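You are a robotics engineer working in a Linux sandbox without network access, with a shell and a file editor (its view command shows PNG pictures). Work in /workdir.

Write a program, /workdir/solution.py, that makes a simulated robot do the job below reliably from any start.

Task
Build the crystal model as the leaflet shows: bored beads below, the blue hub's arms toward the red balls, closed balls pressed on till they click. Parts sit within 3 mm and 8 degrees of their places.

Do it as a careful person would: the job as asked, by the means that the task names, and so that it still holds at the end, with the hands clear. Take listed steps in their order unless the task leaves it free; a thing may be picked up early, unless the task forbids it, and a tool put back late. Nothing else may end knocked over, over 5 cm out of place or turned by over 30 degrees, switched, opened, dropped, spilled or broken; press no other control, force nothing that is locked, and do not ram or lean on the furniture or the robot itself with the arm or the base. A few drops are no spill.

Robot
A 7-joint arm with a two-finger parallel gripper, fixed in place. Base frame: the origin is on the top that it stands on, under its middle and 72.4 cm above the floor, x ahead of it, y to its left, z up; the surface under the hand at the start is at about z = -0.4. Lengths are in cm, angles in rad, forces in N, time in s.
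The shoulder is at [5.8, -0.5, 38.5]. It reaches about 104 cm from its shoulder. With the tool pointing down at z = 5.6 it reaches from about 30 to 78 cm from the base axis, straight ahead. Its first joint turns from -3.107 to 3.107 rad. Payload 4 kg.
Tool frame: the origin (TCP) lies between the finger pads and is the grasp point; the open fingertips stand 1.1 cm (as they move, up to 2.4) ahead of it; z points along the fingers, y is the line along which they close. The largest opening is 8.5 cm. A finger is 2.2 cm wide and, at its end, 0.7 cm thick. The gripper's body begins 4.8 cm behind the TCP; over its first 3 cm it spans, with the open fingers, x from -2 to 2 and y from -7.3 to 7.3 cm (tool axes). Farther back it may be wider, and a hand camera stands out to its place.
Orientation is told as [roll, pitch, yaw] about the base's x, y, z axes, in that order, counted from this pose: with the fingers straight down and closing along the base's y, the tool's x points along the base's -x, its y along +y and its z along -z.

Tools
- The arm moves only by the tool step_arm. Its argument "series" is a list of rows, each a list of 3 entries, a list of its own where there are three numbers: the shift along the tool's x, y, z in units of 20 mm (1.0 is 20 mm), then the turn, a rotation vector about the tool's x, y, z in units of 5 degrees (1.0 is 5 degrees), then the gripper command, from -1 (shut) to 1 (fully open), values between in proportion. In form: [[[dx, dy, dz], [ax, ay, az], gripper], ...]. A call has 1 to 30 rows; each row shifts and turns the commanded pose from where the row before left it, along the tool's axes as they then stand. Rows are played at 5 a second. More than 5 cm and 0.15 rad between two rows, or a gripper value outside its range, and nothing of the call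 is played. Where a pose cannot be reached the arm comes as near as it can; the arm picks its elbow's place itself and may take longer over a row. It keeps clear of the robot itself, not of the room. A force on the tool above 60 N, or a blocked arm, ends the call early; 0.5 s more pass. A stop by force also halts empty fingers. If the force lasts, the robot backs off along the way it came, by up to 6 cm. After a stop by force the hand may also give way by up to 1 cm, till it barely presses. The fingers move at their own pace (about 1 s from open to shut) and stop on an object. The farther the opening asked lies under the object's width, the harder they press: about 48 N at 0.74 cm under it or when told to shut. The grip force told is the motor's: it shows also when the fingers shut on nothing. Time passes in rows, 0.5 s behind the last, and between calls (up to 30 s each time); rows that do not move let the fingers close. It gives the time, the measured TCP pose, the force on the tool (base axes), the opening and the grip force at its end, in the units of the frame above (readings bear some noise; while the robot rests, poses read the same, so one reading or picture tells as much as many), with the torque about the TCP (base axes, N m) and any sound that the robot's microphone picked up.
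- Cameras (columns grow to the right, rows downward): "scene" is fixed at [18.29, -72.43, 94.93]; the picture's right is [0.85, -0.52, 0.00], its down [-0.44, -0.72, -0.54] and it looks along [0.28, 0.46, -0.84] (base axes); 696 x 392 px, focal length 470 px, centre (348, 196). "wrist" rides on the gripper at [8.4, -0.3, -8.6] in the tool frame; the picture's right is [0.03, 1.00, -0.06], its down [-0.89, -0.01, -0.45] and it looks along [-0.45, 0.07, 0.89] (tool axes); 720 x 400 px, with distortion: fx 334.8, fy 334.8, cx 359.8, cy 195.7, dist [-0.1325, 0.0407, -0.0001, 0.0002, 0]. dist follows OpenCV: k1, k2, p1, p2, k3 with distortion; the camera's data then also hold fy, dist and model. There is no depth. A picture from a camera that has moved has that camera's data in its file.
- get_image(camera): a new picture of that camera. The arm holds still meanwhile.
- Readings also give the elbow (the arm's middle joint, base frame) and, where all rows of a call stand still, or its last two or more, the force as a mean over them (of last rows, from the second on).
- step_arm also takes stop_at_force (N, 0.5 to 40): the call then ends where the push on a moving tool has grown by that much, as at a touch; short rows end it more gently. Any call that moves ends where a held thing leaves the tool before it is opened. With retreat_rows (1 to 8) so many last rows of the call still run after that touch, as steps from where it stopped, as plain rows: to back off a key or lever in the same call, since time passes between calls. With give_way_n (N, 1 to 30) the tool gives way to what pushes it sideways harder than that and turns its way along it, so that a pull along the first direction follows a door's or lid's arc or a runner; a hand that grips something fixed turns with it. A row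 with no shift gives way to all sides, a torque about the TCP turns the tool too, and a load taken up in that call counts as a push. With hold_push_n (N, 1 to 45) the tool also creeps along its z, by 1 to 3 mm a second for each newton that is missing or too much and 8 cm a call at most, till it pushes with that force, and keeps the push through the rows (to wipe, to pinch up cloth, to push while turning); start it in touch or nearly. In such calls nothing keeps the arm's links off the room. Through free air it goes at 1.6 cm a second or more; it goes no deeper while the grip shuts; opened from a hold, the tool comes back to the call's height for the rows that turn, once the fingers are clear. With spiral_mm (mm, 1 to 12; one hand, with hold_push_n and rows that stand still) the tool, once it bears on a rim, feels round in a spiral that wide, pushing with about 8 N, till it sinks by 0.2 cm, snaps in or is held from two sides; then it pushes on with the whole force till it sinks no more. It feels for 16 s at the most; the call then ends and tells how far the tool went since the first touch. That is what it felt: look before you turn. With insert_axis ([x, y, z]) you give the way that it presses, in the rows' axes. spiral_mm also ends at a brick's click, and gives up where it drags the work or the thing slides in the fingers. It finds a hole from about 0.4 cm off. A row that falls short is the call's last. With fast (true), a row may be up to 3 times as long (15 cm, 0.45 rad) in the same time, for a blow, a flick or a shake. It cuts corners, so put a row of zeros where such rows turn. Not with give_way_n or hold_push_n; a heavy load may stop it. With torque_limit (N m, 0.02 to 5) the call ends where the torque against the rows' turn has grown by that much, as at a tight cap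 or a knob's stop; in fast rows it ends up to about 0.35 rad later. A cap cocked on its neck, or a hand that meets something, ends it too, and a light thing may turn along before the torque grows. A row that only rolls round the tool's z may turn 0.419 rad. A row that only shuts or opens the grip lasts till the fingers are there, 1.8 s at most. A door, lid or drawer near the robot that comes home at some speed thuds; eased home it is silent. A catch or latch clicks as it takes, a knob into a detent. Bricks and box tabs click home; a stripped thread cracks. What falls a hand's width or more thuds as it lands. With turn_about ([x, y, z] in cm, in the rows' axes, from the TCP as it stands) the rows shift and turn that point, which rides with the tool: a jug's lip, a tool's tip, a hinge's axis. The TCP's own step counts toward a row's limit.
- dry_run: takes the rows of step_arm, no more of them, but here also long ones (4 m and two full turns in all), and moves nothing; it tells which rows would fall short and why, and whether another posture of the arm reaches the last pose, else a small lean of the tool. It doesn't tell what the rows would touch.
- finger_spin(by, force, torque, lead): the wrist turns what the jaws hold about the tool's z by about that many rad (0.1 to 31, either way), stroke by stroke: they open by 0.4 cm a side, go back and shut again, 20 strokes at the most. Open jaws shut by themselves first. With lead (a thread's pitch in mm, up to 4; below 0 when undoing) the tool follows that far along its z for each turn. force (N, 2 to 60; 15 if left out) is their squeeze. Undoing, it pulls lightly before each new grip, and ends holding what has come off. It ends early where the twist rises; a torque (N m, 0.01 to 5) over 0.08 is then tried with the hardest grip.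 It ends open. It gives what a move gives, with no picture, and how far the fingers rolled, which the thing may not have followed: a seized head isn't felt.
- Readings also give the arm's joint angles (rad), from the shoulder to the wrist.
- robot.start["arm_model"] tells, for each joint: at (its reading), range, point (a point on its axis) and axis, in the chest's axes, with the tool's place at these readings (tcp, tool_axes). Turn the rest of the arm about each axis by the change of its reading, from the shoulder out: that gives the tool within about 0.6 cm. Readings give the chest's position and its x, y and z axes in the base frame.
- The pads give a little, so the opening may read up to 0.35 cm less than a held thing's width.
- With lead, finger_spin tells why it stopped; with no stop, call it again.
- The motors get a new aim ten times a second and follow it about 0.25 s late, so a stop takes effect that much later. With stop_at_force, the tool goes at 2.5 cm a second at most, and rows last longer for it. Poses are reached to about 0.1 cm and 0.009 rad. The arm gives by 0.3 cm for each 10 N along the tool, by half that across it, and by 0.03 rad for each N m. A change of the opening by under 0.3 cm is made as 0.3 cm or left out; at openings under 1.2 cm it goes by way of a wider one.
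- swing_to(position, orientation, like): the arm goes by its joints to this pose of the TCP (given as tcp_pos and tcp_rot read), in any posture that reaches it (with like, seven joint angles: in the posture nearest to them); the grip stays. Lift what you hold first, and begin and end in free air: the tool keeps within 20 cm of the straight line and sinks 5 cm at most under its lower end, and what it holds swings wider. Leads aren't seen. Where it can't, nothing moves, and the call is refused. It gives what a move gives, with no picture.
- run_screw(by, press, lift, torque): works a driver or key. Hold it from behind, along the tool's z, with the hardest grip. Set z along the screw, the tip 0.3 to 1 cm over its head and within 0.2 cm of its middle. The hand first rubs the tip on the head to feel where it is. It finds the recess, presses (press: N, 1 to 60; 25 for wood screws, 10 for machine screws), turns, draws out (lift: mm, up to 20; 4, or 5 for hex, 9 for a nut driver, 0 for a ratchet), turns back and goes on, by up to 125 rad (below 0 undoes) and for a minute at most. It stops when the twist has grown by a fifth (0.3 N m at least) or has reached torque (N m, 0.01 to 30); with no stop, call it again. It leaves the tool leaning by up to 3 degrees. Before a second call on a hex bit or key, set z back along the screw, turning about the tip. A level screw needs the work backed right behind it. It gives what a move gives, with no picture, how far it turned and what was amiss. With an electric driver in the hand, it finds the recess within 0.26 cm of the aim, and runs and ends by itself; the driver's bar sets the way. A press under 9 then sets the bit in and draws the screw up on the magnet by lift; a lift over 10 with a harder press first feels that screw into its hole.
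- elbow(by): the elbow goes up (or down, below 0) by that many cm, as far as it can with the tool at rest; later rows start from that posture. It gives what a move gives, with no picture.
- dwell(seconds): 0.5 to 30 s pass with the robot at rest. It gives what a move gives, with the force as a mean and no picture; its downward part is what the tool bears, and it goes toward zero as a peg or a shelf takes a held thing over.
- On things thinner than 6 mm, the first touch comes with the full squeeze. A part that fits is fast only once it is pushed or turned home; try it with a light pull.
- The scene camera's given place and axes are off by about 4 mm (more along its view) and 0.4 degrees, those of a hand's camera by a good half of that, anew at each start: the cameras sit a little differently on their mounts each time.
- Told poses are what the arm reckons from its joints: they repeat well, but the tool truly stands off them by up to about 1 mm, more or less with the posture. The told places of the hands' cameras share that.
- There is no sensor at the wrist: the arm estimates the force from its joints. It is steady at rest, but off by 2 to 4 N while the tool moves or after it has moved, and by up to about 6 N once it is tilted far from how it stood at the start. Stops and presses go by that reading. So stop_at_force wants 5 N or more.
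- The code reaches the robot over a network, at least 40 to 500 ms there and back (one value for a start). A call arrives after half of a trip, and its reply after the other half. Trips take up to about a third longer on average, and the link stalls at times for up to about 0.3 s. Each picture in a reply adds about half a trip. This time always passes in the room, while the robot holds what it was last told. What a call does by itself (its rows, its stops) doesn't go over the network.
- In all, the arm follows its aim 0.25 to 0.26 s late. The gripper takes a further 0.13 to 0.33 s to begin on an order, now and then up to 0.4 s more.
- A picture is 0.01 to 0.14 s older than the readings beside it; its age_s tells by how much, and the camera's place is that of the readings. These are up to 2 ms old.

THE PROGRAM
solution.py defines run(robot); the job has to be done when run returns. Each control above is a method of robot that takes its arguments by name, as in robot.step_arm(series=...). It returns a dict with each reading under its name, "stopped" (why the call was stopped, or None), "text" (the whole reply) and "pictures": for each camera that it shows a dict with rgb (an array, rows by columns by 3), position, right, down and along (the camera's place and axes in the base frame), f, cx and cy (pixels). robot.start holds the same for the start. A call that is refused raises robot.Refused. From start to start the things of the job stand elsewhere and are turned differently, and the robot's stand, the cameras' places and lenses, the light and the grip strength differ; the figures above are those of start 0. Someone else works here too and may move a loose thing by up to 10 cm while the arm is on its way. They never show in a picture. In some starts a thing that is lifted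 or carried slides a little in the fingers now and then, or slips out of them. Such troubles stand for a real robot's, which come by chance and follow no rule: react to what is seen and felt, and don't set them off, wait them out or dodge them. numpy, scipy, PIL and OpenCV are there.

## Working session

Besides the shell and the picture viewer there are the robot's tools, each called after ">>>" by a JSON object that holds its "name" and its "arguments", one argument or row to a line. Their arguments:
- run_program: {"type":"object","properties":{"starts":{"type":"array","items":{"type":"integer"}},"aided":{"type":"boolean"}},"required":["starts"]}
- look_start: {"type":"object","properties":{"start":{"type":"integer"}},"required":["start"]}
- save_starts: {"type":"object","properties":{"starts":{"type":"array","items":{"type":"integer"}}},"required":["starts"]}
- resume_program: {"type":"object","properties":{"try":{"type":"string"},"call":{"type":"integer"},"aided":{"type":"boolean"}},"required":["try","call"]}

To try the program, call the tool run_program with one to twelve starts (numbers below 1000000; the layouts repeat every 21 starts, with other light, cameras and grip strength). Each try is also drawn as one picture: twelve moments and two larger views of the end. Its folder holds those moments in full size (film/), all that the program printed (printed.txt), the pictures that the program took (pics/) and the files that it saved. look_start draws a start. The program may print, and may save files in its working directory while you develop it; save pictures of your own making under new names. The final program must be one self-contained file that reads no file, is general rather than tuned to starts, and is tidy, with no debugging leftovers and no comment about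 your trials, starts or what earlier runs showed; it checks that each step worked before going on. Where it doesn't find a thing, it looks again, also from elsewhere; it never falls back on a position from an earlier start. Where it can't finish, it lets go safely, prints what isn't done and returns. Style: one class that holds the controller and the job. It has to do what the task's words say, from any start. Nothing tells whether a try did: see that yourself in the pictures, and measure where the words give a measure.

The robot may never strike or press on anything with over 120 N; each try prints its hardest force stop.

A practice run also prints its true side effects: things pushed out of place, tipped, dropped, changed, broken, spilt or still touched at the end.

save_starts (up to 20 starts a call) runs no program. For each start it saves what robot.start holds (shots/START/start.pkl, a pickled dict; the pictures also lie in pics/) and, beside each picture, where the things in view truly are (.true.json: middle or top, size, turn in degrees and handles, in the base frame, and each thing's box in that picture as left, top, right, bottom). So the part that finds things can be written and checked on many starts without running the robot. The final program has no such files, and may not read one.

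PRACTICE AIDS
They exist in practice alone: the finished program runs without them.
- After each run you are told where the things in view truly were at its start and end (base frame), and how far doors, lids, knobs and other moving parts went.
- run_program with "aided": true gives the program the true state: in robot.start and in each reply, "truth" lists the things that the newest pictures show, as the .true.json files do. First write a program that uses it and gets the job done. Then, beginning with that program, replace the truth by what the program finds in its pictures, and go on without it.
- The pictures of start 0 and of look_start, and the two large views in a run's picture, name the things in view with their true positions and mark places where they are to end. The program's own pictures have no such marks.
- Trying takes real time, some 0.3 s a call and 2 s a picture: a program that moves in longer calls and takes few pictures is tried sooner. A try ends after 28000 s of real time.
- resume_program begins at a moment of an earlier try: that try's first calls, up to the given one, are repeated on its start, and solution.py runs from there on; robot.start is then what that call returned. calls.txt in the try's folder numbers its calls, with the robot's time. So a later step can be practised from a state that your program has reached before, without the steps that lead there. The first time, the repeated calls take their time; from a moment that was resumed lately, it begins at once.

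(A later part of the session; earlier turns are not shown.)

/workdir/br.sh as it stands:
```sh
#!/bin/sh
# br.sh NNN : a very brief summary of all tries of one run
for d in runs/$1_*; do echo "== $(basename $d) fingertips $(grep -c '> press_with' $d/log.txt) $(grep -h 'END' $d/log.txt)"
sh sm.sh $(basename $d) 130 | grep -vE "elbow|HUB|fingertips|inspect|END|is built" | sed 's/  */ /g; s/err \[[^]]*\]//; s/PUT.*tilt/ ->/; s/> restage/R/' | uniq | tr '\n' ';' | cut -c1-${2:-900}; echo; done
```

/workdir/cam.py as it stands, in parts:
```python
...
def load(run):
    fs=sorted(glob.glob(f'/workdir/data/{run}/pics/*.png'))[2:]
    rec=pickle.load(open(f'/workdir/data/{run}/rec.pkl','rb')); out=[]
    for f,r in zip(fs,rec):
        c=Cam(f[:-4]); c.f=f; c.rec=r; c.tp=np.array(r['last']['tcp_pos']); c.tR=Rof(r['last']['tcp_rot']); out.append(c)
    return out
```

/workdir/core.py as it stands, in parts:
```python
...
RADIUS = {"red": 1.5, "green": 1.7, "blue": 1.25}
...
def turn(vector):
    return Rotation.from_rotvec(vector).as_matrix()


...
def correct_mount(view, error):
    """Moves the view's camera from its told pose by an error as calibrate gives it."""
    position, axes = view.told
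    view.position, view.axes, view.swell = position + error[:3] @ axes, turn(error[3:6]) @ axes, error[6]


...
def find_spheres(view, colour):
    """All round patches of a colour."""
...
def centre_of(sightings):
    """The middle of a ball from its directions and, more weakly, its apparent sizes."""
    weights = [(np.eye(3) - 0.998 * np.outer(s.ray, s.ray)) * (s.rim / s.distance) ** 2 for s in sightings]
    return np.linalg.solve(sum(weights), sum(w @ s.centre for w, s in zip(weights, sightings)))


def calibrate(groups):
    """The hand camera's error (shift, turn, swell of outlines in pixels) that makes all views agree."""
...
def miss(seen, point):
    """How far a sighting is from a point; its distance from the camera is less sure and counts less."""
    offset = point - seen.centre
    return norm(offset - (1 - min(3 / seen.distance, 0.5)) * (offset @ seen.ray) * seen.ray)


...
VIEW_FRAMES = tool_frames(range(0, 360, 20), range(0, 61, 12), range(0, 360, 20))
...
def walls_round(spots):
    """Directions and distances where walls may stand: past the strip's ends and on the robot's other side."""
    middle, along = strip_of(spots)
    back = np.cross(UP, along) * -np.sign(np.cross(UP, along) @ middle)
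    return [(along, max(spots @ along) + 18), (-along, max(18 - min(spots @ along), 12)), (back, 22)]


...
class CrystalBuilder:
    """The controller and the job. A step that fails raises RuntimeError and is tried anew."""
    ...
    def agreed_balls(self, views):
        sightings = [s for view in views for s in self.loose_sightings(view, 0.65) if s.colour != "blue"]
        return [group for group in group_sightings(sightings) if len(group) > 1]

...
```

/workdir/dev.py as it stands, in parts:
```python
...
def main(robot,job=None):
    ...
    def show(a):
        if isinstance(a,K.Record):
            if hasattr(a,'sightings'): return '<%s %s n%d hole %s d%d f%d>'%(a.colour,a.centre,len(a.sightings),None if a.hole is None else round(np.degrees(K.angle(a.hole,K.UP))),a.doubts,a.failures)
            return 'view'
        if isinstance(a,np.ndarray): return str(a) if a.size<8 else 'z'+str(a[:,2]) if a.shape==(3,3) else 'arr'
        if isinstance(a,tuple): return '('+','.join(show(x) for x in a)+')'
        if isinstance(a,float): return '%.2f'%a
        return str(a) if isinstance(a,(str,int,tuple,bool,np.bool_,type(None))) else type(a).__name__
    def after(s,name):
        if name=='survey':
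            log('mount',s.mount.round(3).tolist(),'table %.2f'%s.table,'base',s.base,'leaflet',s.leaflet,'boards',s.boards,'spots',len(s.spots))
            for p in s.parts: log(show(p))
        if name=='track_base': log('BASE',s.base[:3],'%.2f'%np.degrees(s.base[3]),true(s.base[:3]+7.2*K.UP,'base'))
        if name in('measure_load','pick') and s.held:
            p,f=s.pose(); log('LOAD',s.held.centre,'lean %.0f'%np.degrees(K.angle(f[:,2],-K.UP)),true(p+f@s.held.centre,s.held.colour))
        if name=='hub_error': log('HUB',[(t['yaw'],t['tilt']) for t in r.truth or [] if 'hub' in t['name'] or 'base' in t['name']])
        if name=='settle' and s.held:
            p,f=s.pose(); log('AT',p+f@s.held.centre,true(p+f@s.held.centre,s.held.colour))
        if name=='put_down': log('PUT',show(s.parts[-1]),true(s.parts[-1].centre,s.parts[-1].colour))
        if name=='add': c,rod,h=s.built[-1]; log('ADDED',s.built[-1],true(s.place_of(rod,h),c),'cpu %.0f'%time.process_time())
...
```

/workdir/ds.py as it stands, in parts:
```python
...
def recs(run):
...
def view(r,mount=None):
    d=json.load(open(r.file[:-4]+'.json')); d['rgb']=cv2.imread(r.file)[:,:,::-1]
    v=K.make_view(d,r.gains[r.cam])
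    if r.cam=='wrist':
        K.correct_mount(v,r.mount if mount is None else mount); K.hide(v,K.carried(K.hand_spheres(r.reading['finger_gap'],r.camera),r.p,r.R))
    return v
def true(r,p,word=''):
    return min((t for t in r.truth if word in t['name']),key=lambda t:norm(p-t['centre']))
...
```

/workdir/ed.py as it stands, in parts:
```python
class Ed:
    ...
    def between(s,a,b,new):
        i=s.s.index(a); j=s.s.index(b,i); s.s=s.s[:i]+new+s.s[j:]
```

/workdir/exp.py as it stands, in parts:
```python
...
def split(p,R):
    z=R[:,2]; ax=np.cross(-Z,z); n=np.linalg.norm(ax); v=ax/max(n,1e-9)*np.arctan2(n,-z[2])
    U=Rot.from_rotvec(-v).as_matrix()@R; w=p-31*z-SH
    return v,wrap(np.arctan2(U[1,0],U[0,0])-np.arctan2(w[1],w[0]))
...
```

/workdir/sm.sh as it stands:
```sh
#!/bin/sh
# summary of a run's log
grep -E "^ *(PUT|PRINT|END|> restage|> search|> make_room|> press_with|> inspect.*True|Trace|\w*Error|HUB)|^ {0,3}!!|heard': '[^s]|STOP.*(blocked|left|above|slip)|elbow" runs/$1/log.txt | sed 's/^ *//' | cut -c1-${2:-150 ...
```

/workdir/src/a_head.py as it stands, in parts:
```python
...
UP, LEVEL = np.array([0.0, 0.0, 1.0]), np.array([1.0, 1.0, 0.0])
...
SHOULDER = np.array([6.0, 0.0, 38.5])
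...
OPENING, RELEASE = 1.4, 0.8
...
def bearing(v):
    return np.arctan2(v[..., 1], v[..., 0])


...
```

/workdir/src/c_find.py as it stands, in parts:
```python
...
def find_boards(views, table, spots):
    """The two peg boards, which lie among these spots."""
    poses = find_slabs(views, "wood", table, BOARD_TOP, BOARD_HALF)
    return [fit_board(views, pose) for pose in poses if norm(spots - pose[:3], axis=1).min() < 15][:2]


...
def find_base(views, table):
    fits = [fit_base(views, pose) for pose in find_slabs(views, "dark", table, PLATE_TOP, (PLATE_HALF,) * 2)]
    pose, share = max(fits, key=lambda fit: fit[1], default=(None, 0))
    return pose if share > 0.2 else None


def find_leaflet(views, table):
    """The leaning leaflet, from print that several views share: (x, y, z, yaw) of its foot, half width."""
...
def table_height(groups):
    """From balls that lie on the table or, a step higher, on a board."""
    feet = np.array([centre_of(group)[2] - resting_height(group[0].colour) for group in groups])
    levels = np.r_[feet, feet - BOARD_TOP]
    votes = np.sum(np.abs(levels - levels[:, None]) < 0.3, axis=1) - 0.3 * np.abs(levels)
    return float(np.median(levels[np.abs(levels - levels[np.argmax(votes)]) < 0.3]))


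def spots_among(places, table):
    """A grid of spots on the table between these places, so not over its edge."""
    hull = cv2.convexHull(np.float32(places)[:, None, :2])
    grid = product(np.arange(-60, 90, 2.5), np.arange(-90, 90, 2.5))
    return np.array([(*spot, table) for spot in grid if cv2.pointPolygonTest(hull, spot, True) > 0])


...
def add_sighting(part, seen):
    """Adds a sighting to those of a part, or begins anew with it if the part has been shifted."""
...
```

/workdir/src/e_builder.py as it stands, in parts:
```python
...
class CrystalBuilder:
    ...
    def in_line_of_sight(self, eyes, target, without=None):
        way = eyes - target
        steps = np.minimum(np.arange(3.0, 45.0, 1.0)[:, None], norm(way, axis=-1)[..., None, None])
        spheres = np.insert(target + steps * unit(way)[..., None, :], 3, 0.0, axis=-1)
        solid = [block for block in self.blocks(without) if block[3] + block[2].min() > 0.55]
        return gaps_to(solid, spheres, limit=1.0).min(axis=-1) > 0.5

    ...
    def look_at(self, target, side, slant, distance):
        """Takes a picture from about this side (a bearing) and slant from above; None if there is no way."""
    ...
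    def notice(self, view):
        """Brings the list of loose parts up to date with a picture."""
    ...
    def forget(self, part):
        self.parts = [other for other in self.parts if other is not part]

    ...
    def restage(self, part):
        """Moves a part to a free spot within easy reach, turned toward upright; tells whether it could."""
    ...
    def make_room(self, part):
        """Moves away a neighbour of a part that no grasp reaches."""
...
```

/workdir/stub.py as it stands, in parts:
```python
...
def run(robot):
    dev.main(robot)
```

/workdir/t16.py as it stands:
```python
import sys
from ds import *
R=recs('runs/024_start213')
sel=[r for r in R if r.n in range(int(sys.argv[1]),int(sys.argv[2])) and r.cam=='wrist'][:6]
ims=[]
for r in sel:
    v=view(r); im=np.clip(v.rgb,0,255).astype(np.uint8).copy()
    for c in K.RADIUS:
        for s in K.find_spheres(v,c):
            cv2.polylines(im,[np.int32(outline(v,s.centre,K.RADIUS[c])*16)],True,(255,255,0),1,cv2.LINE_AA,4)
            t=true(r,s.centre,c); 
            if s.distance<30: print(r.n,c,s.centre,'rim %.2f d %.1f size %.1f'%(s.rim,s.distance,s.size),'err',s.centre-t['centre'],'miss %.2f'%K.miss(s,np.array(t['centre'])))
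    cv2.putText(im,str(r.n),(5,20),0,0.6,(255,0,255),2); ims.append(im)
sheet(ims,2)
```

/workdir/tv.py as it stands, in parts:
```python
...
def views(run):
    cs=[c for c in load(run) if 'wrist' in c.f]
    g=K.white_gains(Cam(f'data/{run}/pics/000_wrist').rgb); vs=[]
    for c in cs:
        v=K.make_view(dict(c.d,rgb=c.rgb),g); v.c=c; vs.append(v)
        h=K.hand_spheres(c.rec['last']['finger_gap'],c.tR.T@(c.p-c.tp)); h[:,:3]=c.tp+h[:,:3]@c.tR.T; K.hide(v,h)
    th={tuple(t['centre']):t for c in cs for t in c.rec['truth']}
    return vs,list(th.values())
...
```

View /workdir/v/m.png

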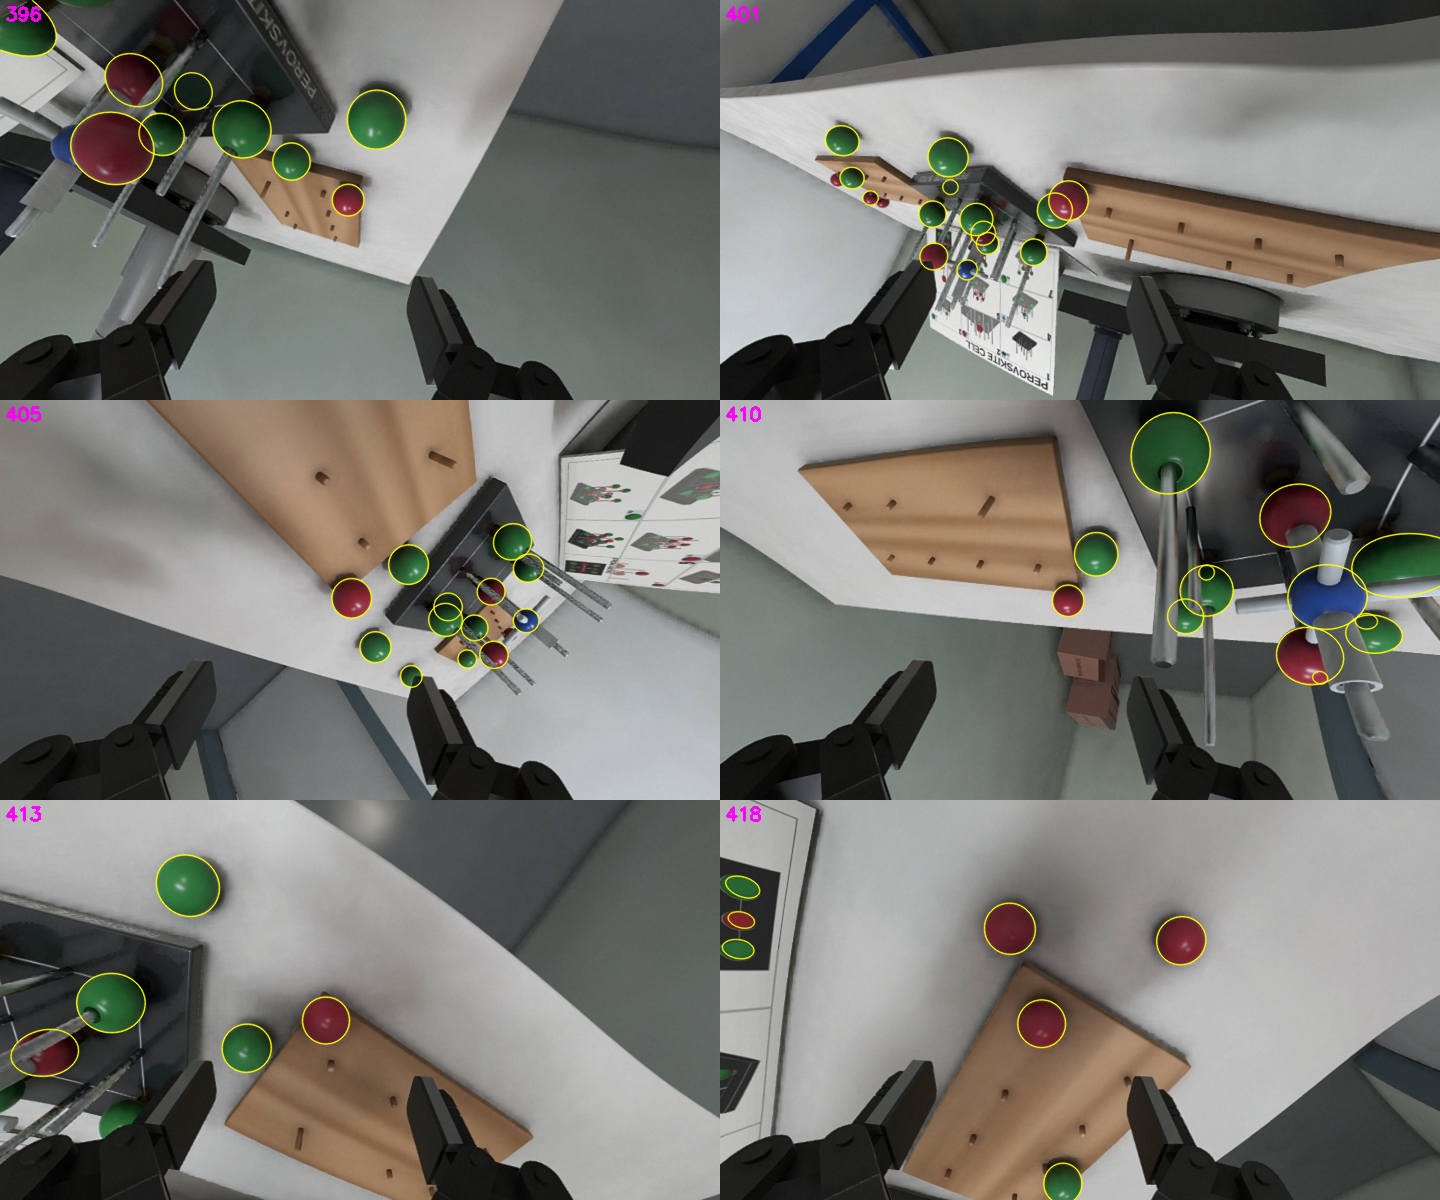

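```bash
cd /workdir; cat > t17.py <<'E'
import sys
from ds import *
from scipy.optimize import least_squares
from multiprocessing import Pool
def one(run):
    R=[r for r in recs(run) if r.cam=='wrist' and r.truth]
    if len(R)<30: return
    est=R[-1].mount; rows=[]
    for r in R[:140]:
        v=view(r,np.zeros(7))
        for c in ('red','green'):
            for s in K.find_spheres(v,c):
                if s.rim<0.7 or s.distance>60 or not any(c in t['name'] for t in r.truth): continue
                t=true(r,s.centre,c)
                if K.miss(s,np.array(t['centre']))>0.9: continue
                rows.append(dict(n=r.n,pos=v.told[0],axes=v.told[1],aim=v.axes@s.ray,size=s.size,c=c,t=np.array(t['centre']),f=v.f,rim=s.rim,held=bool(r.held) and s.distance<16,p=r.p,R=r.R,survey='survey' in r.stack))
    pickle.dump((est,rows),open('data/cal_%s.pkl'%run.split('/')[-1],'wb'))
if __name__=='__main__':
    Pool(8).map(one,sorted(glob.glob('runs/02[1-4]_*')))
E
nproc; time python t17.py; ls data | wc -l
cat > t18.py <<'E'
from ds import *
from scipy.optimize import least_squares
for fn in sorted(glob.glob('data/cal_*.pkl')):
    est,rows=pickle.load(open(fn,'rb'))
    A={k:np.array([r[k] for r in rows]) for k in rows[0]}
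    rad=np.array([K.RADIUS[c] for c in A['c']])
    def res(x):
        o=A['pos']+x[:3]@A['axes']; aims=np.einsum('ni,nij->nj',A['aim']@K.turn(x[3:6]),A['axes'])
        off=A['t']+x[6:9]-o
        return np.cross(off,aims).ravel()/0.05
    x=least_squares(res,np.zeros(9),loss='soft_l1').x
    o=A['pos']+x[:3]@A['axes']; d=norm(A['t']+x[6:9]-o,axis=1); sw=A['size']-A['f']*rad/np.sqrt(d*d-rad*rad)
    f=lambda m:'%5.2f'%np.median(sw[m]) if m.any() else '  -  '
    red=A['c']=='red'; near=d<24
    print(fn[9:-4].ljust(13),'true',x[:3],np.degrees(x[3:6]),'err',est[:3]-x[:3],np.degrees(est[3:6]-x[3:6]),'world',x[6:9],'rms %.2f'%(0.05*np.std(res(x))),'sw %5.2f'%est[6],'|',f(red&near&~A['held']),f(~red&near&~A['held']),f(red&A['held']),f(~red&A['held']),f(A['survey']))
E
python t18.py | sed 's/  */ /g'
```

```text
2
34
021_start105 true [0.01 0.06 0.24] [-0.03 0.15 0.01] err [0.06 0.01 0.01] [ 0.01 0.02 -0.02] world [-0.05 -0.04 -0.07] rms 0.03 sw -0.19 | -0.11 -0.09 -0.06 -0.08 -0.16
021_start107 true [ 0.04 -0.13 -0.31] [ 0.03 -0.01 0.01] err [ 0.02 -0.02 0.02] [ 0.01 0. -0.06] world [-0.07 -0.03 -0.01] rms 0.03 sw -0.03 | -0.20 -0.22 -0.26 -0.18 -0.04
021_start116 true [ 0.01 -0.04 -1.09] [ 0.4 -0.11 0.13] err [ 0.03 0.02 -0.03] [-0.04 0.02 -0.01] world [-0.03 -0.01 -0.04] rms 0.03 sw -0.04 | -0.07 -0.15 -0.26 -0.04 -0.06
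021_start122 true [-0.11 -0.06 0.03] [ 0.16 -0. -0.02] err [ 0.02 -0.08 -0.15] [ 0.14 -0.02 -0.03] world [ 0.07 0. -0.08] rms 0.04 sw -0.13 | -0.20 -0.14 -0.32 -0.31 -0.14
022_start113 true [ 0.06 -0.19 0.36] [-0. -0.21 -0.05] err [0.04 0.05 0. ] [-0.07 0.02 -0.03] world [-0.02 0.02 -0.04] rms 0.03 sw -0.04 | -0.15 -0.22 -0.19 0.10 -0.06
022_start117 true [-0.1 0.13 -0.37] [ 0.13 -0.12 -0.14] err [ 0.01 -0. 0.12] [-0.01 0.03 0.02] world [-0.02 -0.02 0.02] rms 0.03 sw -0.08 | -0.07 -0.11 -0.03 -0.42 -0.07
023_start110 true [-0.06 0.05 -0.12] [-0.07 -0.11 -0.02] err [0.03 0.13 0.11] [-0.13 0.04 0.1 ] world [0.03 0.1 0.01] rms 0.04 sw -0.09 | -0.10 -0.11 -0.09 - -0.07
023_start112 true [-0.24 -0.02 -0.13] [ 0.01 0.11 -0.04] err [ 0.05 0.03 -0.01] [-0. 0.06 -0.01] world [-0.01 -0.02 -0.02] rms 0.03 sw -0.15 | -0.15 -0.17 -0.28 - -0.11
024_start211 true [ 0.03 -0.08 0.18] [ 0.18 -0.22 -0.26] err [ 0.01 -0.05 -0.05] [ 0.08 0. -0. ] world [-0.03 0.01 -0.04] rms 0.03 sw -0.07 | -0.15 -0.20 -0.13 -0.08 -0.07
024_start213 true [-0.17 0.19 -0.06] [ 0.02 0.06 -0.27] err [ 0.21 -0.15 0.12] [0.06 0.13 0.17] world [-0.03 -0.03 -0.04] rms 0.04 sw -0.08 | -0.12 -0.19 -0.06 -0.68 -0.06
024_start214 true [ 0.09 -0.05 0.23] [ 0.1 0.11 -0.18] err [ 0.01 -0.07 -0.02] [0.17 0.01 0.06] world [-0.01 0.05 -0.02] rms 0.04 sw -0.07 | -0.19 -0.14 -0.28 -0.05 -0.05
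024_start216 true [ 0.04 0.06 -0.09] [ 0.08 -0.25 0.3 ] err [0.04 0.04 0.14] [-0.01 0.05 -0.05] world [-0.12 -0.01 0.02] rms 0.04 sw -0.14 | -0.18 -0.15 -0.27 -0.15 -0.14
024_start219 true [ 0.1 -0.04 0.51] [ 0.08 -0.06 0.27] err [-0.02 -0.02 -0. ] [-0.05 -0.04 -0. ] world [ 0.04 -0.03 -0.13] rms 0.03 sw -0.14 | -0.15 -0.23 -0.19 0.07 -0.20
024_start220 true [-0.02 0.15 -0.58] [ 0.05 0.08 -0.1 ] err [ 0.03 -0.06 0. ] [ 0.1 -0.01 -0.01] world [-0.03 -0. -0.02] rms 0.03 sw -0.10 | 0.04 -0.60 - - -0.11
024_start223 true [-0.01 -0.18 0.15] [-0.1 0.09 -0.22] err [-0.01 0.02 -0.04] [ 0.01 -0.03 -0.02] world [-0.02 0.01 -0.03] rms 0.03 sw -0.13 | -0.13 -0.10 -0.09 -0.41 -0.14
024_start224 true [0.23 0.25 0.18] [ 0.35 -0.03 -0.02] err [-0.03 0.01 0.07] [-0.04 -0.06 0.06] world [ 0.02 -0.03 -0.07] rms 0.03 sw -0.13 | -0.09 -0.12 -0.11 0.16 -0.12
real	2m9.734s
user	4m11.955s
sys	0m1.189s
```

```bash
cd /workdir; cat > t19.py <<'E'
import sys
from ds import *
R=[r for r in recs('runs/'+sys.argv[1]) if r.cam=='wrist' and 'survey' in r.stack]
V=[view(r,np.zeros(7)) for r in R]
b=K.CrystalBuilder.__new__(K.CrystalBuilder); b.table=0.0
G=b.agreed_balls(V)
print(len(V),len(G),[len(g) for g in G])
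for r,v in zip(R,V): print(r.n,r.p,'z',r.R[:,2],'x',r.R[:,0],sum(any(s.view is v for s in g) for g in G), json.load(open(r.file[:-4]+'.json')).get('age_s'),np.array(r.reading['joint angles']))
f=lambda x:(x[:3],np.degrees(x[3:6]),round(x[6],2))
print(*f(K.calibrate(G)))
for v in V:
    G2=[g2 for g2 in ([s for s in g if s.view is not v] for g in G) if len(g2)>1]
    print('without',*f(K.calibrate(G2)))
E
python t19.py 024_start213;  python t19.py 023_start110
```

```text
5 12 [5, 2, 4, 5, 5, 2, 4, 3, 3, 2, 2, 2]
8 [35.91 21.58 33.11] z [-0.38  0.13 -0.91] x [-0.44  0.84  0.31] 9 0.048 [ 0.54  0.43  0.21  1.65 -0.35  1.42  1.88]
11 [18.61 35.78 31.58] z [ 0.11 -0.18 -0.98] x [-0.99 -0.01 -0.11] 11 0.033 [ 1.29  0.37 -0.08  1.73  0.18  1.2   1.7 ]
14 [21.61 33.57 29.89] z [ 0.1   0.18 -0.98] x [-0.76 -0.62 -0.19] 7 0.035 [ 0.95  0.16 -0.22  2.1   0.09  0.68  2.61]
17 [37.68 52.36 31.26] z [-0.55  0.2  -0.81] x [-0.76  0.28  0.59] 6 0.033 [ 0.73  1.03 -0.1   0.67 -0.48  1.72  1.99]
20 [29.19 62.31 31.95] z [-0.2   0.07 -0.98] x [-0.76 -0.64  0.1 ] 6 0.028 [ 1.09  1.   -0.09  0.53 -0.13  1.62  2.69]
[0.04 0.04 0.06] [ 0.08  0.19 -0.1 ] -0.08
without [ 0.02 -0.02  0.12] [0.19 0.14 0.  ] -0.09
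without [-0.    0.04  0.05] [ 0.11  0.13 -0.16] -0.09
without [-0.04  0.14 -0.  ] [-0.07  0.15 -0.2 ] -0.1
without [ 0.09 -0.06  0.21] [ 0.09  0.18 -0.  ] -0.08
without [0.05 0.03 0.09] [0.05 0.13 0.01] -0.06
7 13 [4, 5, 4, 5, 5, 4, 6, 4, 4, 4, 4, 5, 3]
8 [ -3.46 -21.59  30.97] z [ 0.04  0.21 -0.98] x [-0.77  0.63  0.11] 7 0.027 [-1.07  0.16  0.99  2.13 -0.07  1.13 -1.73]
11 [ 15.17 -35.74  30.43] z [-0. -0. -1.] x [-0.5  -0.87  0.  ] 10 0.035 [-0.9   0.28  0.52  1.92 -0.16  0.99 -0.59]
14 [ 38.14 -28.5   32.33] z [-0.2  -0.35 -0.91] x [-0.13 -0.91  0.38] 11 0.042 [-0.17  0.39  0.35  1.76  0.33  1.04 -1.42]
17 [ 51.05 -19.15  30.45] z [ 0.  0. -1.] x [0.5  0.87 0.  ] 11 0.041 [-0.69  0.56 -0.45  1.5   0.25  1.14  1.24]
20 [ 43.64 -13.44  35.48] z [ 0.16 -0.13 -0.98] x [-0.49  0.85 -0.2 ] 10 0.046 [-0.91  0.21 -0.74  1.88  0.3   0.94  2.12]
23 [ 64.31 -37.93  31.76] z [ 0.59  0.   -0.81] x [ 0.76 -0.34  0.55] 5 0.031 [-0.93  0.72 -0.31  1.32 -0.34  0.67  0.61]
26 [ 72.48 -31.75  29.91] z [ 0.7  -0.25 -0.67] x [ 0.63 -0.22  0.74] 3 0.025 [-0.6   0.7  -0.17  1.58 -0.31  0.04  0.48]
[-0.04  0.18 -0.01] [-0.2  -0.07  0.08] -0.09
without [-0.06  0.1  -0.04] [-0.04 -0.08  0.  ] -0.11
without [-0.02  0.2  -0.  ] [-0.24 -0.04  0.08] -0.09
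without [-0.02  0.16  0.02] [-0.2  -0.06  0.06] -0.08
without [-0.06  0.22  0.04] [-0.27 -0.09  0.04] -0.08
without [ 0.04  0.19 -0.02] [-0.22  0.01  0.01] -0.1
without [-0.05  0.15 -0.01] [-0.16 -0.07  0.13] -0.09
without [-0.04  0.17 -0.01] [-0.2  -0.07  0.11] -0.09
```

```bash
cd /workdir; awk '$1=="#660"{on=1} on{print} $1=="#692"{exit}' runs/024_start213/log.txt | sed 's/^ *//' | cut -c1-150; python t16.py 672 690 | grep red
```

```text
#660 t868 5 [30.7, 23.42, 21.18] [0.079, 0.196, 0.008] F [-1.6, 0.0, -0.8] g 8.52 0.1 q [ 0.5  0.5 -0.2  2.  -0.1  0.8  2.6]  
#661 img wrist
> look_at [28.03 37.2   1.78] -2.22 0.30 30
#663 t871 3 [27.79, 32.2, 20.93] [0.131, 0.162, 0.007] F [-1.3, 0.7, 0.2] g 8.52 0.0 q   
#664 img wrist
> look_at [20.39 24.93  1.78] -2.26 0.30 30
#666 t873 4 [20.88, 21.05, 21.25] [0.079, 0.194, 0.005] F [-2.5, 1.7, -0.3] g 8.52 0.0 q   
#667 img wrist
< search True
< next_part <red [36.33 13.2   2.34] n5 hole None d0 f0>
> inspect <red [36.33 13.2   2.34] n5 hole None d0 f0> True
> look_at [36.33 13.2   2.34] 0.41 0.50 21
#669 t878 19 [37.24, 13.86, 13.54] [-0.18, -0.108, -2.433] F [-3.1, 2.6, -1.1] g 8.52 0.0 q [ 0.6  0.7  0.5  2.1 -0.6  0.8  1. ]  
#670 img wrist
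> look_at [36.42 13.11  2.21] 1.31 1.25 21
#672 t882 9 [41.27, 18.25, 10.88] [-0.77, -0.38, -1.241] F [-4.0, -1.2, 0.5] g 8.52 0.1 q [ 0.7  1.2  0.3  1.1 -0.1  1.7  1.3]  
#673 img wrist
> look_at [36.43 13.11  2.22] -0.49 1.25 21
#675 t886 15 [43.43, 9.39, 10.15] [-0.366, -0.772, 2.941] F [-3.5, 3.5, -1.7] g 8.52 0.0 q [ 0.2  1.2  0.6  1.5 -0.9  1.6  0.4]  
#676 img wrist
> look_at [36.4  13.07  2.24] -1.99 1.25 21
#677 elbow {'by': 3.2311464707101507} [43.5, 9.39, 10.19] [0.042, 1.122, 0.255, 1.445, -0.625, 1.44, 0.175] None
#679 t891 15 [38.74, 5.62, 10.28] [0.56, -0.299, 0.609] F [-1.3, 1.9, -1.3] g 8.52 0.2 q [ 0.1  0.9  0.6  2.1 -1.2  1.2 -1. ]  
#680 img wrist
> look_at [36.15 13.2   2.36] 2.81 1.25 21
#681 elbow {'by': 3.3414002381184105} [38.76, 5.61, 10.28] [-0.126, 0.866, 0.29, 2.1, -1.04, 0.913, -1.134] None
#683 t900 30 [26.08, 14.23, 13.41] [0.177, -0.441, -1.56] F [-2.0, -2.2, 1.2] g 8.52 0.0 q [ 1.2  0.7  0.1  2.3  0.6  0.6 -0. ]  
#684 t902 6 [26.3, 18.61, 14.13] [-0.004, -0.63, -0.696] F [-3.8, -0.1, 1.3] g 8.52 0.0 q [1.4 0.7 0.1 2.3 0.9 0.7 0.2]  
#685 img wrist
!! a part is not where it was
!! a part is not where it was
!! a part is not where it was
> add red ball (0,-5) 9.40
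> fetch red ball arr
> next_part red ball
> search red
#686 img scene
> look_at [36.13 14.06  1.78] -2.77 0.30 30
#688 t906 8 [32.75, 11.6, 21.14] [0.0, -0.002, -0.002] F [-4.3, 0.2, 0.1] g 8.52 0.0 q [-0.4  0.5 -1.   2.3  0.7  0.7  2. ]  
#689 img wrist
> look_at [24.47 35.97  1.78] -2.17 0.30 30
#690 elbow {'by': 3.5124027985622917} [32.73, 11.59, 21.16] [0.023, 0.342, -0.476, 2.269, 0.286, 0.585, 2.424] None
#692 t911 6 [24.2, 30.86, 20.9] [0.136, 0.161, 0.01] F [-0.8, 0.7, 0.1] g 8.52 0.1 q [ 0.4  0.5 -0.6  2.1  0.1  0.6  2.1]  
673 red [36.37 12.9   2.11] rim 0.84 d 21.1 size 19.8 err [-0.03 -0.2  -0.39] miss 0.25
676 red [36.27 12.99  2.28] rim 0.81 d 21.0 size 19.9 err [-0.13 -0.11 -0.22] miss 0.25
680 red [36.15 13.2   2.36] rim 0.94 d 20.9 size 20.0 err [-0.25  0.1  -0.14] miss 0.27
685 red [21.77 27.7   9.11] rim 0.37 d 8.0 size 53.3 err [ 0.17  0.2  -0.19] miss 0.19
685 red [31.52 29.86  9.1 ] rim 0.33 d 15.6 size 26.8 err [ 0.12  0.16 -0.2 ] miss 0.17
689 red [21.58 27.58  9.23] rim 0.83 d 25.5 size 16.4 err [-0.02  0.08 -0.07] miss 0.03
689 red [25.37 33.81  8.89] rim 0.62 d 29.8 size 14.0 err [-0.03  0.31 -0.41] miss 0.11
689 red [31.36 29.92  9.02] rim 0.86 d 27.8 size 15.0 err [-0.04  0.22 -0.28] miss 0.13
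689 red [36.44 13.22  2.15] rim 0.84 d 29.7 size 14.0 err [ 0.04  0.12 -0.35] miss 0.16
```

View /workdir/v/m.png

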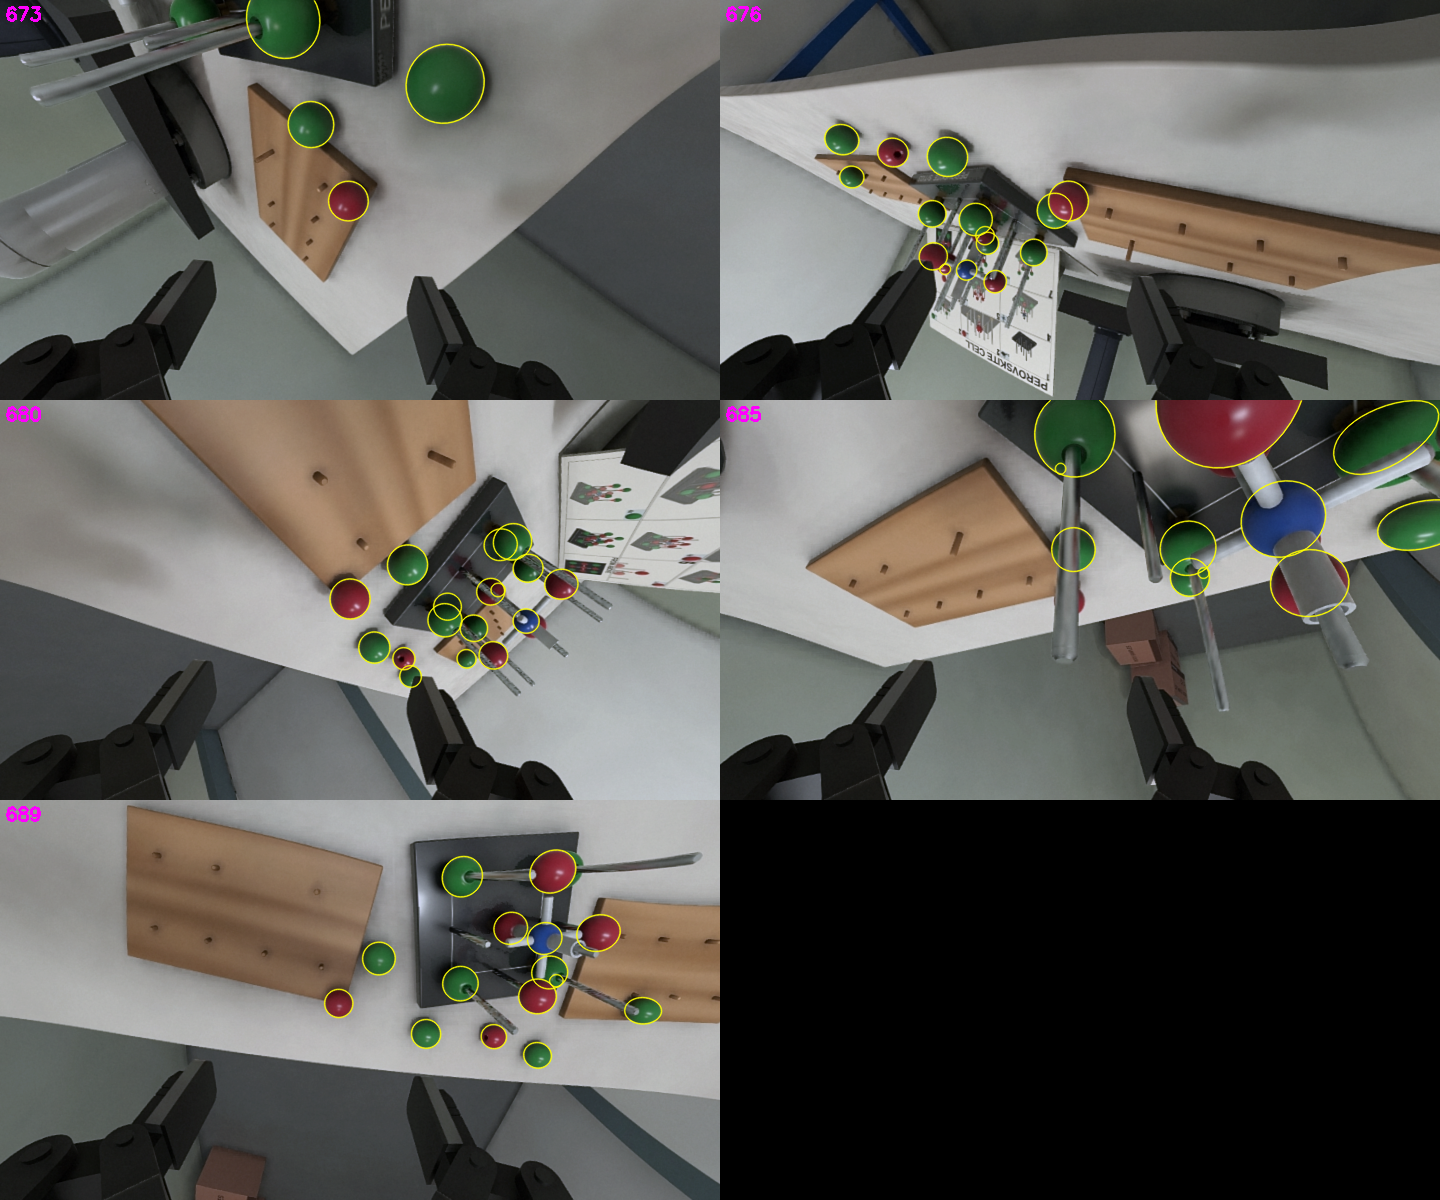

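```bash
cd /workdir; grep -E "^ *<(red|green|blue)" runs/024_start220/log.txt | head -20; sed 's/^ *//' runs/024_start220/log.txt | grep -vE "^#|look_at|stance" | sed -n 22,75p | cut -c1-150; grep -n -B14 "fingers missed" runs/024_start220/log.txt | head -30 | sed 's/  */ /g' | cut -c1-170
```

```text
 <red [ -0.34 -27.51   0.54] n3 hole None d0 f0>
 <red [ 14.3  -32.08   0.55] n1 hole None d0 f0>
 <red [ 20.82 -38.38   0.59] n5 hole 1 d0 f0>
 <green [  1.41 -34.48   0.72] n3 hole 1 d0 f0>
 <green [  9.79 -39.38   0.81] n4 hole 1 d0 f0>
 <green [ 22.87 -15.85   0.84] n5 hole None d0 f0>
 <green [ 22.31 -21.49   2.05] n5 hole None d0 f0>
 <green [ 35.73 -18.41   0.85] n5 hole 2 d0 f0>
 <green [ 58.38 -41.95   1.97] n5 hole None d0 f0>
 <green [ 58.71 -32.98   1.95] n5 hole None d0 f0>
 <red [ 72.28 -49.83   0.54] n3 hole None d0 f0>
 <red [ 17.47 -30.55   6.31] n1 hole None d0 f0>
 <green [ 60.53 -48.35   0.78] n4 hole 2 d0 f0>
 <blue [ 77.54 -46.53   3.95] n2 hole None d0 f0>
 <red [ 69.06 -27.63   0.53] n3 hole None d0 f0>
 <red [ 84.87 -44.77   0.6 ] n2 hole None d0 f0>
<blue [ 77.54 -46.53   3.95] n2 hole None d0 f0>
<red [ 69.06 -27.63   0.53] n3 hole None d0 f0>
<red [ 84.87 -44.77   0.6 ] n2 hole None d0 f0>
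> add red bead (0,0) 4.40
> fetch red bead arr
> next_part red bead
< next_part <red [ 20.82 -38.38   0.59] n5 hole 1 d0 f0>
> pick <red [ 20.82 -38.38   0.59] n5 hole 1 d0 f1> generator
< pick True
LOAD [0.04 0.   1.39] lean 0 TRUE red bead err [-0.02  0.03  6.  ] yaw -143.0 tilt 0
> thread bead (0,0) 4.40
> hover [ 42.59 -36.33   7.87] arr [0.04 0.   1.39] (3.00,3.80)
> track_base list
fit_base d [-0.11 -0.09 -0.06] 0.00 share 0.94
BASE [ 42.48 -36.42  -0.66] 68.35 TRUE crystal model base err [-0.12 -0.12  0.14] yaw 158.0 tilt 0
< hover (z[ 0.  0. -1.],view)
> measure_load view
LOAD [0.04 0.12 1.4 ] lean 0 TRUE red bead err [ 0.03 -0.13  0.03] yaw -90.0 tilt 0
> settle [ 42.51 -36.3   17.02] z[ 0.  0. -1.] [0.04 0.12 1.4 ]
AT [ 42.46 -36.46  15.69] TRUE red bead err [-0.04 -0.06 -2.41] yaw -90.0 tilt 0
> measure_load view
LOAD [0.01 0.07 1.47] lean 1 TRUE red bead err [-0.09 -0.01 -0.09] yaw -90.0 tilt 0
> view_of_seated red (0,0) 4.40
< view_of_seated view
ADDED ('red', (0, 0), 4.4) TRUE red bead err [-0.12 -0.12  0.14] yaw -96.0 tilt 0 cpu 6
> add green bead (5,5) 4.40
> fetch green bead arr
> next_part green bead
< next_part <green [ 35.73 -18.41   0.85] n5 hole 2 d0 f0>
> pick <green [ 35.73 -18.41   0.85] n5 hole 2 d0 f1> generator
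!! the fingers missed the part
!! the fingers missed the part
!! the fingers missed the part
> add green bead (5,5) 4.40
> fetch green bead arr
> next_part green bead
< next_part <green [ 60.53 -48.35   0.78] n4 hole 2 d0 f0>
> pick <green [ 60.53 -48.35   0.78] n4 hole 2 d0 f1> generator
< pick True
LOAD [-0.04  0.    1.16] lean 8 
> thread bead (5,5) 4.40
> hover [ 39.68 -29.93   8.09] arr [-0.04  0.    1.16] (3.40,4.20)
> track_base list
fit_base d [ 0.05  0.06 -0.12] -0.11 share 0.93
BASE [ 42.53 -36.36  -0.69] 68.23 
< hover (z[ 0.1  -0.1  -0.99],view)
> measure_load view
LOAD [0.02 0.09 1.13] lean 8 
> settle [ 39.68 -29.67  16.9 ] z[ 0.1  -0.1  -0.99] [0.02 0.09 1.13]
AT [ 39.69 -29.85  15.82] 
> measure_load view
LOAD [-0.01  0.07  1.1 ] lean 8 
> view_of_seated green (5,5) 4.40
< view_of_seated view
98- > next_part green bead
99- < next_part <green [ 35.73 -18.41 0.85] n5 hole 2 d0 f0>
100- > stance <green [ 35.73 -18.41 0.85] n5 hole 2 d0 f1> bead
101- < stance z[ 0. -0. 1.]
102- > pick <green [ 35.73 -18.41 0.85] n5 hole 2 d0 f1> generator
103- #51 t72 5 [35.72, -18.46, 19.2] [0.005, 0.0, 2.616] F [0.5, -0.1, -0.6] g 3.76 0.0 q [-0.2 0.5 0.4 2.1 -0.3 0.6 0.4] 
104- #52 t74 4 [35.68, -18.44, 7.94] [0.0, -0.001, 2.616] F [-0.2, 0.6, 1.0] g 3.76 0.0 q 
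105- #53 img wrist
106- #54 t75 1 [35.7, -18.42, 7.97] [0.0, 0.0, 2.616] F [0.1, 0.2, 1.4] g 4.75 0.1 q 
107- #55 t78 2 [35.72, -18.47, 2.98] [0.0, -0.001, 2.616] F [-1.2, -1.4, 1.5] g 4.75 0.1 q 
108- #56 t79 1 [35.77, -18.36, 2.05] [0.0, -0.001, 2.616] F [-0.3, -0.9, 1.0] g 4.75 0.1 q 
109- #57 t80 1 [35.76, -18.36, 2.05] [0.0, -0.001, 2.616] F [-0.3, -1.0, 1.0] g 0.0 33.3 q 
110- #58 t82 1 [35.76, -18.36, 2.05] [0.0, -0.001, 2.616] F [-0.3, -1.0, 0.9] g 4.79 0.0 q 
111- #59 t83 3 [35.72, -18.46, 8.01] [-0.002, 0.0, 2.616] F [-1.7, 0.8, 1.2] g 4.79 0.1 q 
112: !! the fingers missed the part
113: !! the fingers missed the part
114: !! the fingers missed the part
```

```bash
cd /workdir; for d in runs/01[6-9]_* runs/02*; do echo -n "$(basename $d):$(grep -c '> make_room' $d/log.txt)/$(grep -cE '^ ?(  )?!!' $d/log.txt) "; done; echo; cat ed.py; cat runs/01[6-9]_*/log.txt runs/02[0-3]*/log.txt | grep -E '^ {0,3}!!' | sort | uniq -c | sort -rn
```

```text
01[6-9]_*:/ 021_start105:1/2 021_start107:0/2 021_start113:0/10 021_start116:0/0 021_start117:0/10 021_start122:0/0 022_start113:0/0 022_start117:0/0 023_start110:1/10 023_start112:0/8 024_start211:0/0 024_start213:1/19 024_start214:0/0 024_start216:0/1 024_start219:0/0 024_start220:116/13 024_start223:0/1 024_start224:0/0 
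class Ed:
    def __init__(s,p): s.p='src/'+p; s.s=open(s.p).read()
    def __enter__(s): return s
    def __exit__(s,t,*a):
        if t is None: open(s.p,'w').write(s.s)
    def __call__(s,a,b):
        assert s.s.count(a)==1,(s.s.count(a),a); s.s=s.s.replace(a,b)
    def between(s,a,b,new):
        i=s.s.index(a); j=s.s.index(b,i); s.s=s.s[:i]+new+s.s[j:]
     20    !! the base was not found
      4    !! the base has moved
      4    !! a part is not where it was
      3    !! a part slipped out of the fingers
      2    !! INJECT drophub
      2    !! INJECT base8
      2    !! INJECT base12
      2    !! INJECT base1
      1    !! a red ball does not go on its rod
      1    !! a part does not show well enough
      1    !! a part does not lie as it seemed togrep: runs/01[6-9]_*/log.txt: No such file or directory
grep: runs/01[6-9]_*/log.txt: No such file or directory
cat: 'runs/01[6-9]_*/log.txt': No such file or directory
```

```bash
cd /workdir; cat > /tmp/e.py <<'E'
from ed import Ed
with Ed('e_builder.py') as r:
    r('''        self.mount, self.view = np.zeros(7), None
''','''        self.mount, self.view, self.setbacks = np.zeros(7), None, 0
''')
    r('''    def in_line_of_sight(self, eyes, target, without=None):
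''','''    def in_line_of_sight(self, eyes, target, without=None, thinnest=1.1):
''')
    r('if block[3] + block[2].min() > 0.55]','if block[3] + block[2].min() > thinnest / 2]')
    r('self.in_line_of_sight(view.position, part.centre, part))','self.in_line_of_sight(view.position, part.centre, part, thinnest=0.0))')
    r('''        frames = np.tile(VIEW_FRAMES, (3, 1, 1))
''','''        side, frames = side + 0.4 * np.sin(2 * self.setbacks), np.tile(VIEW_FRAMES, (3, 1, 1))
''')
    r('''                add_sighting(self.parts[-1], seen)
''','''                add_sighting(self.parts[-1], seen)
        for first, second in combinations(self.parts, 2):
            if first.colour == second.colour and norm(first.centre - second.centre) < 2.0:
                self.forget(min(first, second, key=lambda part: (part.seen_from is view.position, len(part.sightings))))
''')
    r.between('''            groups = self.agreed_balls(views)
            if len(groups) < 5:''','''    def agreed_balls''','''            balls = self.calibrate_camera(views)
            if not balls:
                continue
            base, self.leaflet = find_base(views, self.table), find_leaflet(views, self.table)
            self.boards = find_boards(views, self.table, spots_among(balls, self.table))
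            if base is not None and (turned < 0 or self.leaflet and len(self.boards) == 2):
                break
        else:
            raise RuntimeError("the base was not found")
        self.base = base
        self.list_parts(views)
        # Only close views from all round tell a shift of the camera from a turn.
        ball = max(balls, key=lambda b: min(norm(b - base[:3]), 25) - abs(norm(b - SHOULDER * LEVEL) - 48))
        views += filter(None, [self.look_at(ball, bearing(ball) + side, 0.55, 19) for side in AROUND])
        self.calibrate_camera(views)
        for pose in self.boards + [self.base]:
            pose[2] = self.table
        places = self.list_parts(views)
        self.spots, self.walls = spots_among(places, self.table), walls_round(places)

    def list_parts(self, views):
        """Begins the list of loose parts anew; gives the places of those that several views show."""
        self.parts = []
        for view in views:
            self.notice(view)
        return np.array([part.centre for part in self.parts if len(part.sightings) > 1])

    def calibrate_camera(self, views):
        """Makes the views agree on the balls, finds the table under them and gives their places."""
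        groups = self.agreed_balls(views)
        if len(groups) < 5:
            return []
        self.mount = calibrate(groups)
        for view in views:
            correct_mount(view, self.mount)
        groups = self.agreed_balls(views)
        self.table = table_height(groups)
        return [centre_of(group) for group in groups]

''')
    r('for turned in (0.9, -0.9, -2.4, 2.4)]','for turned in np.roll(AROUND, -1)]')
    r('''            if self.restage(part):
                part = None
            else:
                self.make_room(part)
''','''            if not self.restage(part):
                self.make_room(part)
                raise RuntimeError(f"no grasp reaches a {colour} {kind}")
            part = None
''')
    r('''                    return
        raise RuntimeError(f"no grasp reaches a {part.colour} part")
''','''                    return
''')
    r('''> 0.35:
            raise RuntimeError("a part is not where it was")''','''> 0.35:
            part.balked.append(frame)
            raise RuntimeError("a part is not where it was")''')
    r('''        """Tries a step till it works, and passes its trouble on if it keeps failing."""''','''        """Tries a step till it works, and passes its trouble on if it keeps failing. Setbacks shift the views."""''')
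    r('''            except (RuntimeError, self.robot.Refused):
                if not left:''','''            except (RuntimeError, self.robot.Refused):
                self.setbacks += 1
                if not left:''')
    r('reversed(range(10))','reversed(range(TRIES))')
with Ed('a_head.py') as r:
    r('''OPENING, RELEASE = 1.4, 0.8
''','''OPENING, RELEASE = 1.4, 0.8
# The sides that a part is looked at from, counted from the one that faces away from the robot.
AROUND = (2.4, 0.9, -0.9, -2.4)
TRIES = 12
''')
with Ed('c_find.py') as r:
    r('''    if len(part.sightings) > 1 and miss(seen, part.centre) > 0.12 + 0.006 * seen.distance / seen.rim:
''','''    tolerance = 0.12 + 0.006 * seen.distance / seen.rim + 0.05 * min(part.failures, 4)
    if len(part.sightings) > 1 and miss(seen, part.centre) > tolerance:
''')
E
PYTHONPATH=. python /tmp/e.py; sh build.sh; python -c "import core"; sed -i "s/^        if name=='track_base'/        if name=='calibrate_camera': log('mount',s.mount[:3],np.degrees(s.mount[3:6]),'%.2f table %.2f'%(s.mount[6],s.table))\n&/" dev.py; df -h . | tail -1
```

```text
/dev/vda        252G  3.8G   78G   5% /
```

>>> {"name": "run_program", "arguments": {
  "starts": [213],
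  "aided": true
}}

```text
start 213: the program ran to its end; ended at 791 s after 644 calls; force stops 0; side effects: none; picture: runs/025_start213/film.png
truly, at the start (base frame, cm): crystal model base middle [26.5, 28.6, 7.1], turned 102.0 degrees; green bead middle [28.8, 3.2, 2.6], turned -144.0 degrees; green bead middle [16.5, 11.1, 1.4], turned -79.0 degrees; green bead middle [39.1, -6.9, 1.4], turned -39.0 degrees; green bead middle [23.8, -3.9, 2.6], turned 104.0 degrees; red bead middle [38.9, 4.8, 1.2], turned -166.0 degrees; blue hub middle [40.6, 53.9, 3.5], turned -111.0 degrees; green ball middle [31.5, 16.8, 1.5], turned 95.0 degrees; green ball middle [39.9, 23.7, 1.5], turned 5.0 degrees; green ball middle [34.2, 52.0, 2.7], turned -73.0 degrees; green ball middle [42.2, 40.1, 1.5], turned -171.0 degrees; red ball middle [36.4, 13.0, 2.5], turned -62.0 degrees; red ball middle [23.8, 64.3, 2.5], turned 125.0 degrees; red ball middle [27.9, 73.4, 1.3], turned 4.0 degrees; red ball middle [28.7, 41.9, 2.5], turned 130.0 degrees; red ball middle [19.0, 68.0, 1.3], turned 29.0 degrees
truly, at the end (base frame, cm): crystal model base middle [26.5, 28.6, 7.1], turned 102.0 degrees; green bead middle [30.3, 34.6, 4.3], turned -113.0 degrees; green bead middle [32.4, 24.8, 4.3], turned -56.0 degrees; green bead middle [20.6, 32.4, 4.3], turned 69.0 degrees; green bead middle [22.7, 22.6, 4.3], turned 122.0 degrees; red bead middle [26.5, 28.6, 4.3], turned -140.0 degrees; blue hub middle [26.5, 28.6, 9.2], turned -77.0 degrees; green ball middle [20.6, 32.4, 14.3], turned 129.0 degrees; green ball middle [30.3, 34.6, 14.3], turned 23.0 degrees; green ball middle [32.5, 24.8, 14.3], turned -89.0 degrees; green ball middle [22.7, 22.7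, 14.3], turned -159.0 degrees; red ball middle [25.4, 33.5, 9.3], turned -23.0 degrees; red ball middle [21.6, 27.5, 9.3], turned 49.0 degrees; red ball middle [27.6, 23.7, 9.3], turned -20.0 degrees; red ball middle [31.4, 29.7, 9.3], turned 109.0 degrees; red ball middle [26.5, 28.6, 14.3], turned 149.0 degrees
The model is built.
```

```bash
cd /workdir; sh br.sh 025; grep -E "^ *mount" runs/025_start213/log.txt | cut -c1-100
```

```text
== 025_start213 fingertips 1  END built 15 cpu 36
R <green [16.49 11.11 1.62] n6 hole 4 d0 f1>; -> 0;R <green [23.86 -3.82 2.78] n6 hole 7 d0 f1>; -> 0;R <red [27.87 73.39 1.24] n8 hole None d0 f1>; -> 0;R <red [19.03 67.88 1.26] n8 hole 72 d0 f1>; -> 81;R <red [40.31 47.76 1.27] n6 hole 93 d0 f2>; -> 0;!! a part is not where it was;

   mount [0.01 0.14 0.06] [-0.02  0.12 -0.11] -0.05 table -0.21
   mount [-0.17  0.18 -0.09] [ 0.05  0.01 -0.2 ] -0.08 table -0.08
 mount [-0.169, 0.176, -0.09, 0.001, 0.0, -0.004, -0.077] table -0.08 base [26.46 28.66 -0.08  0.22]
```

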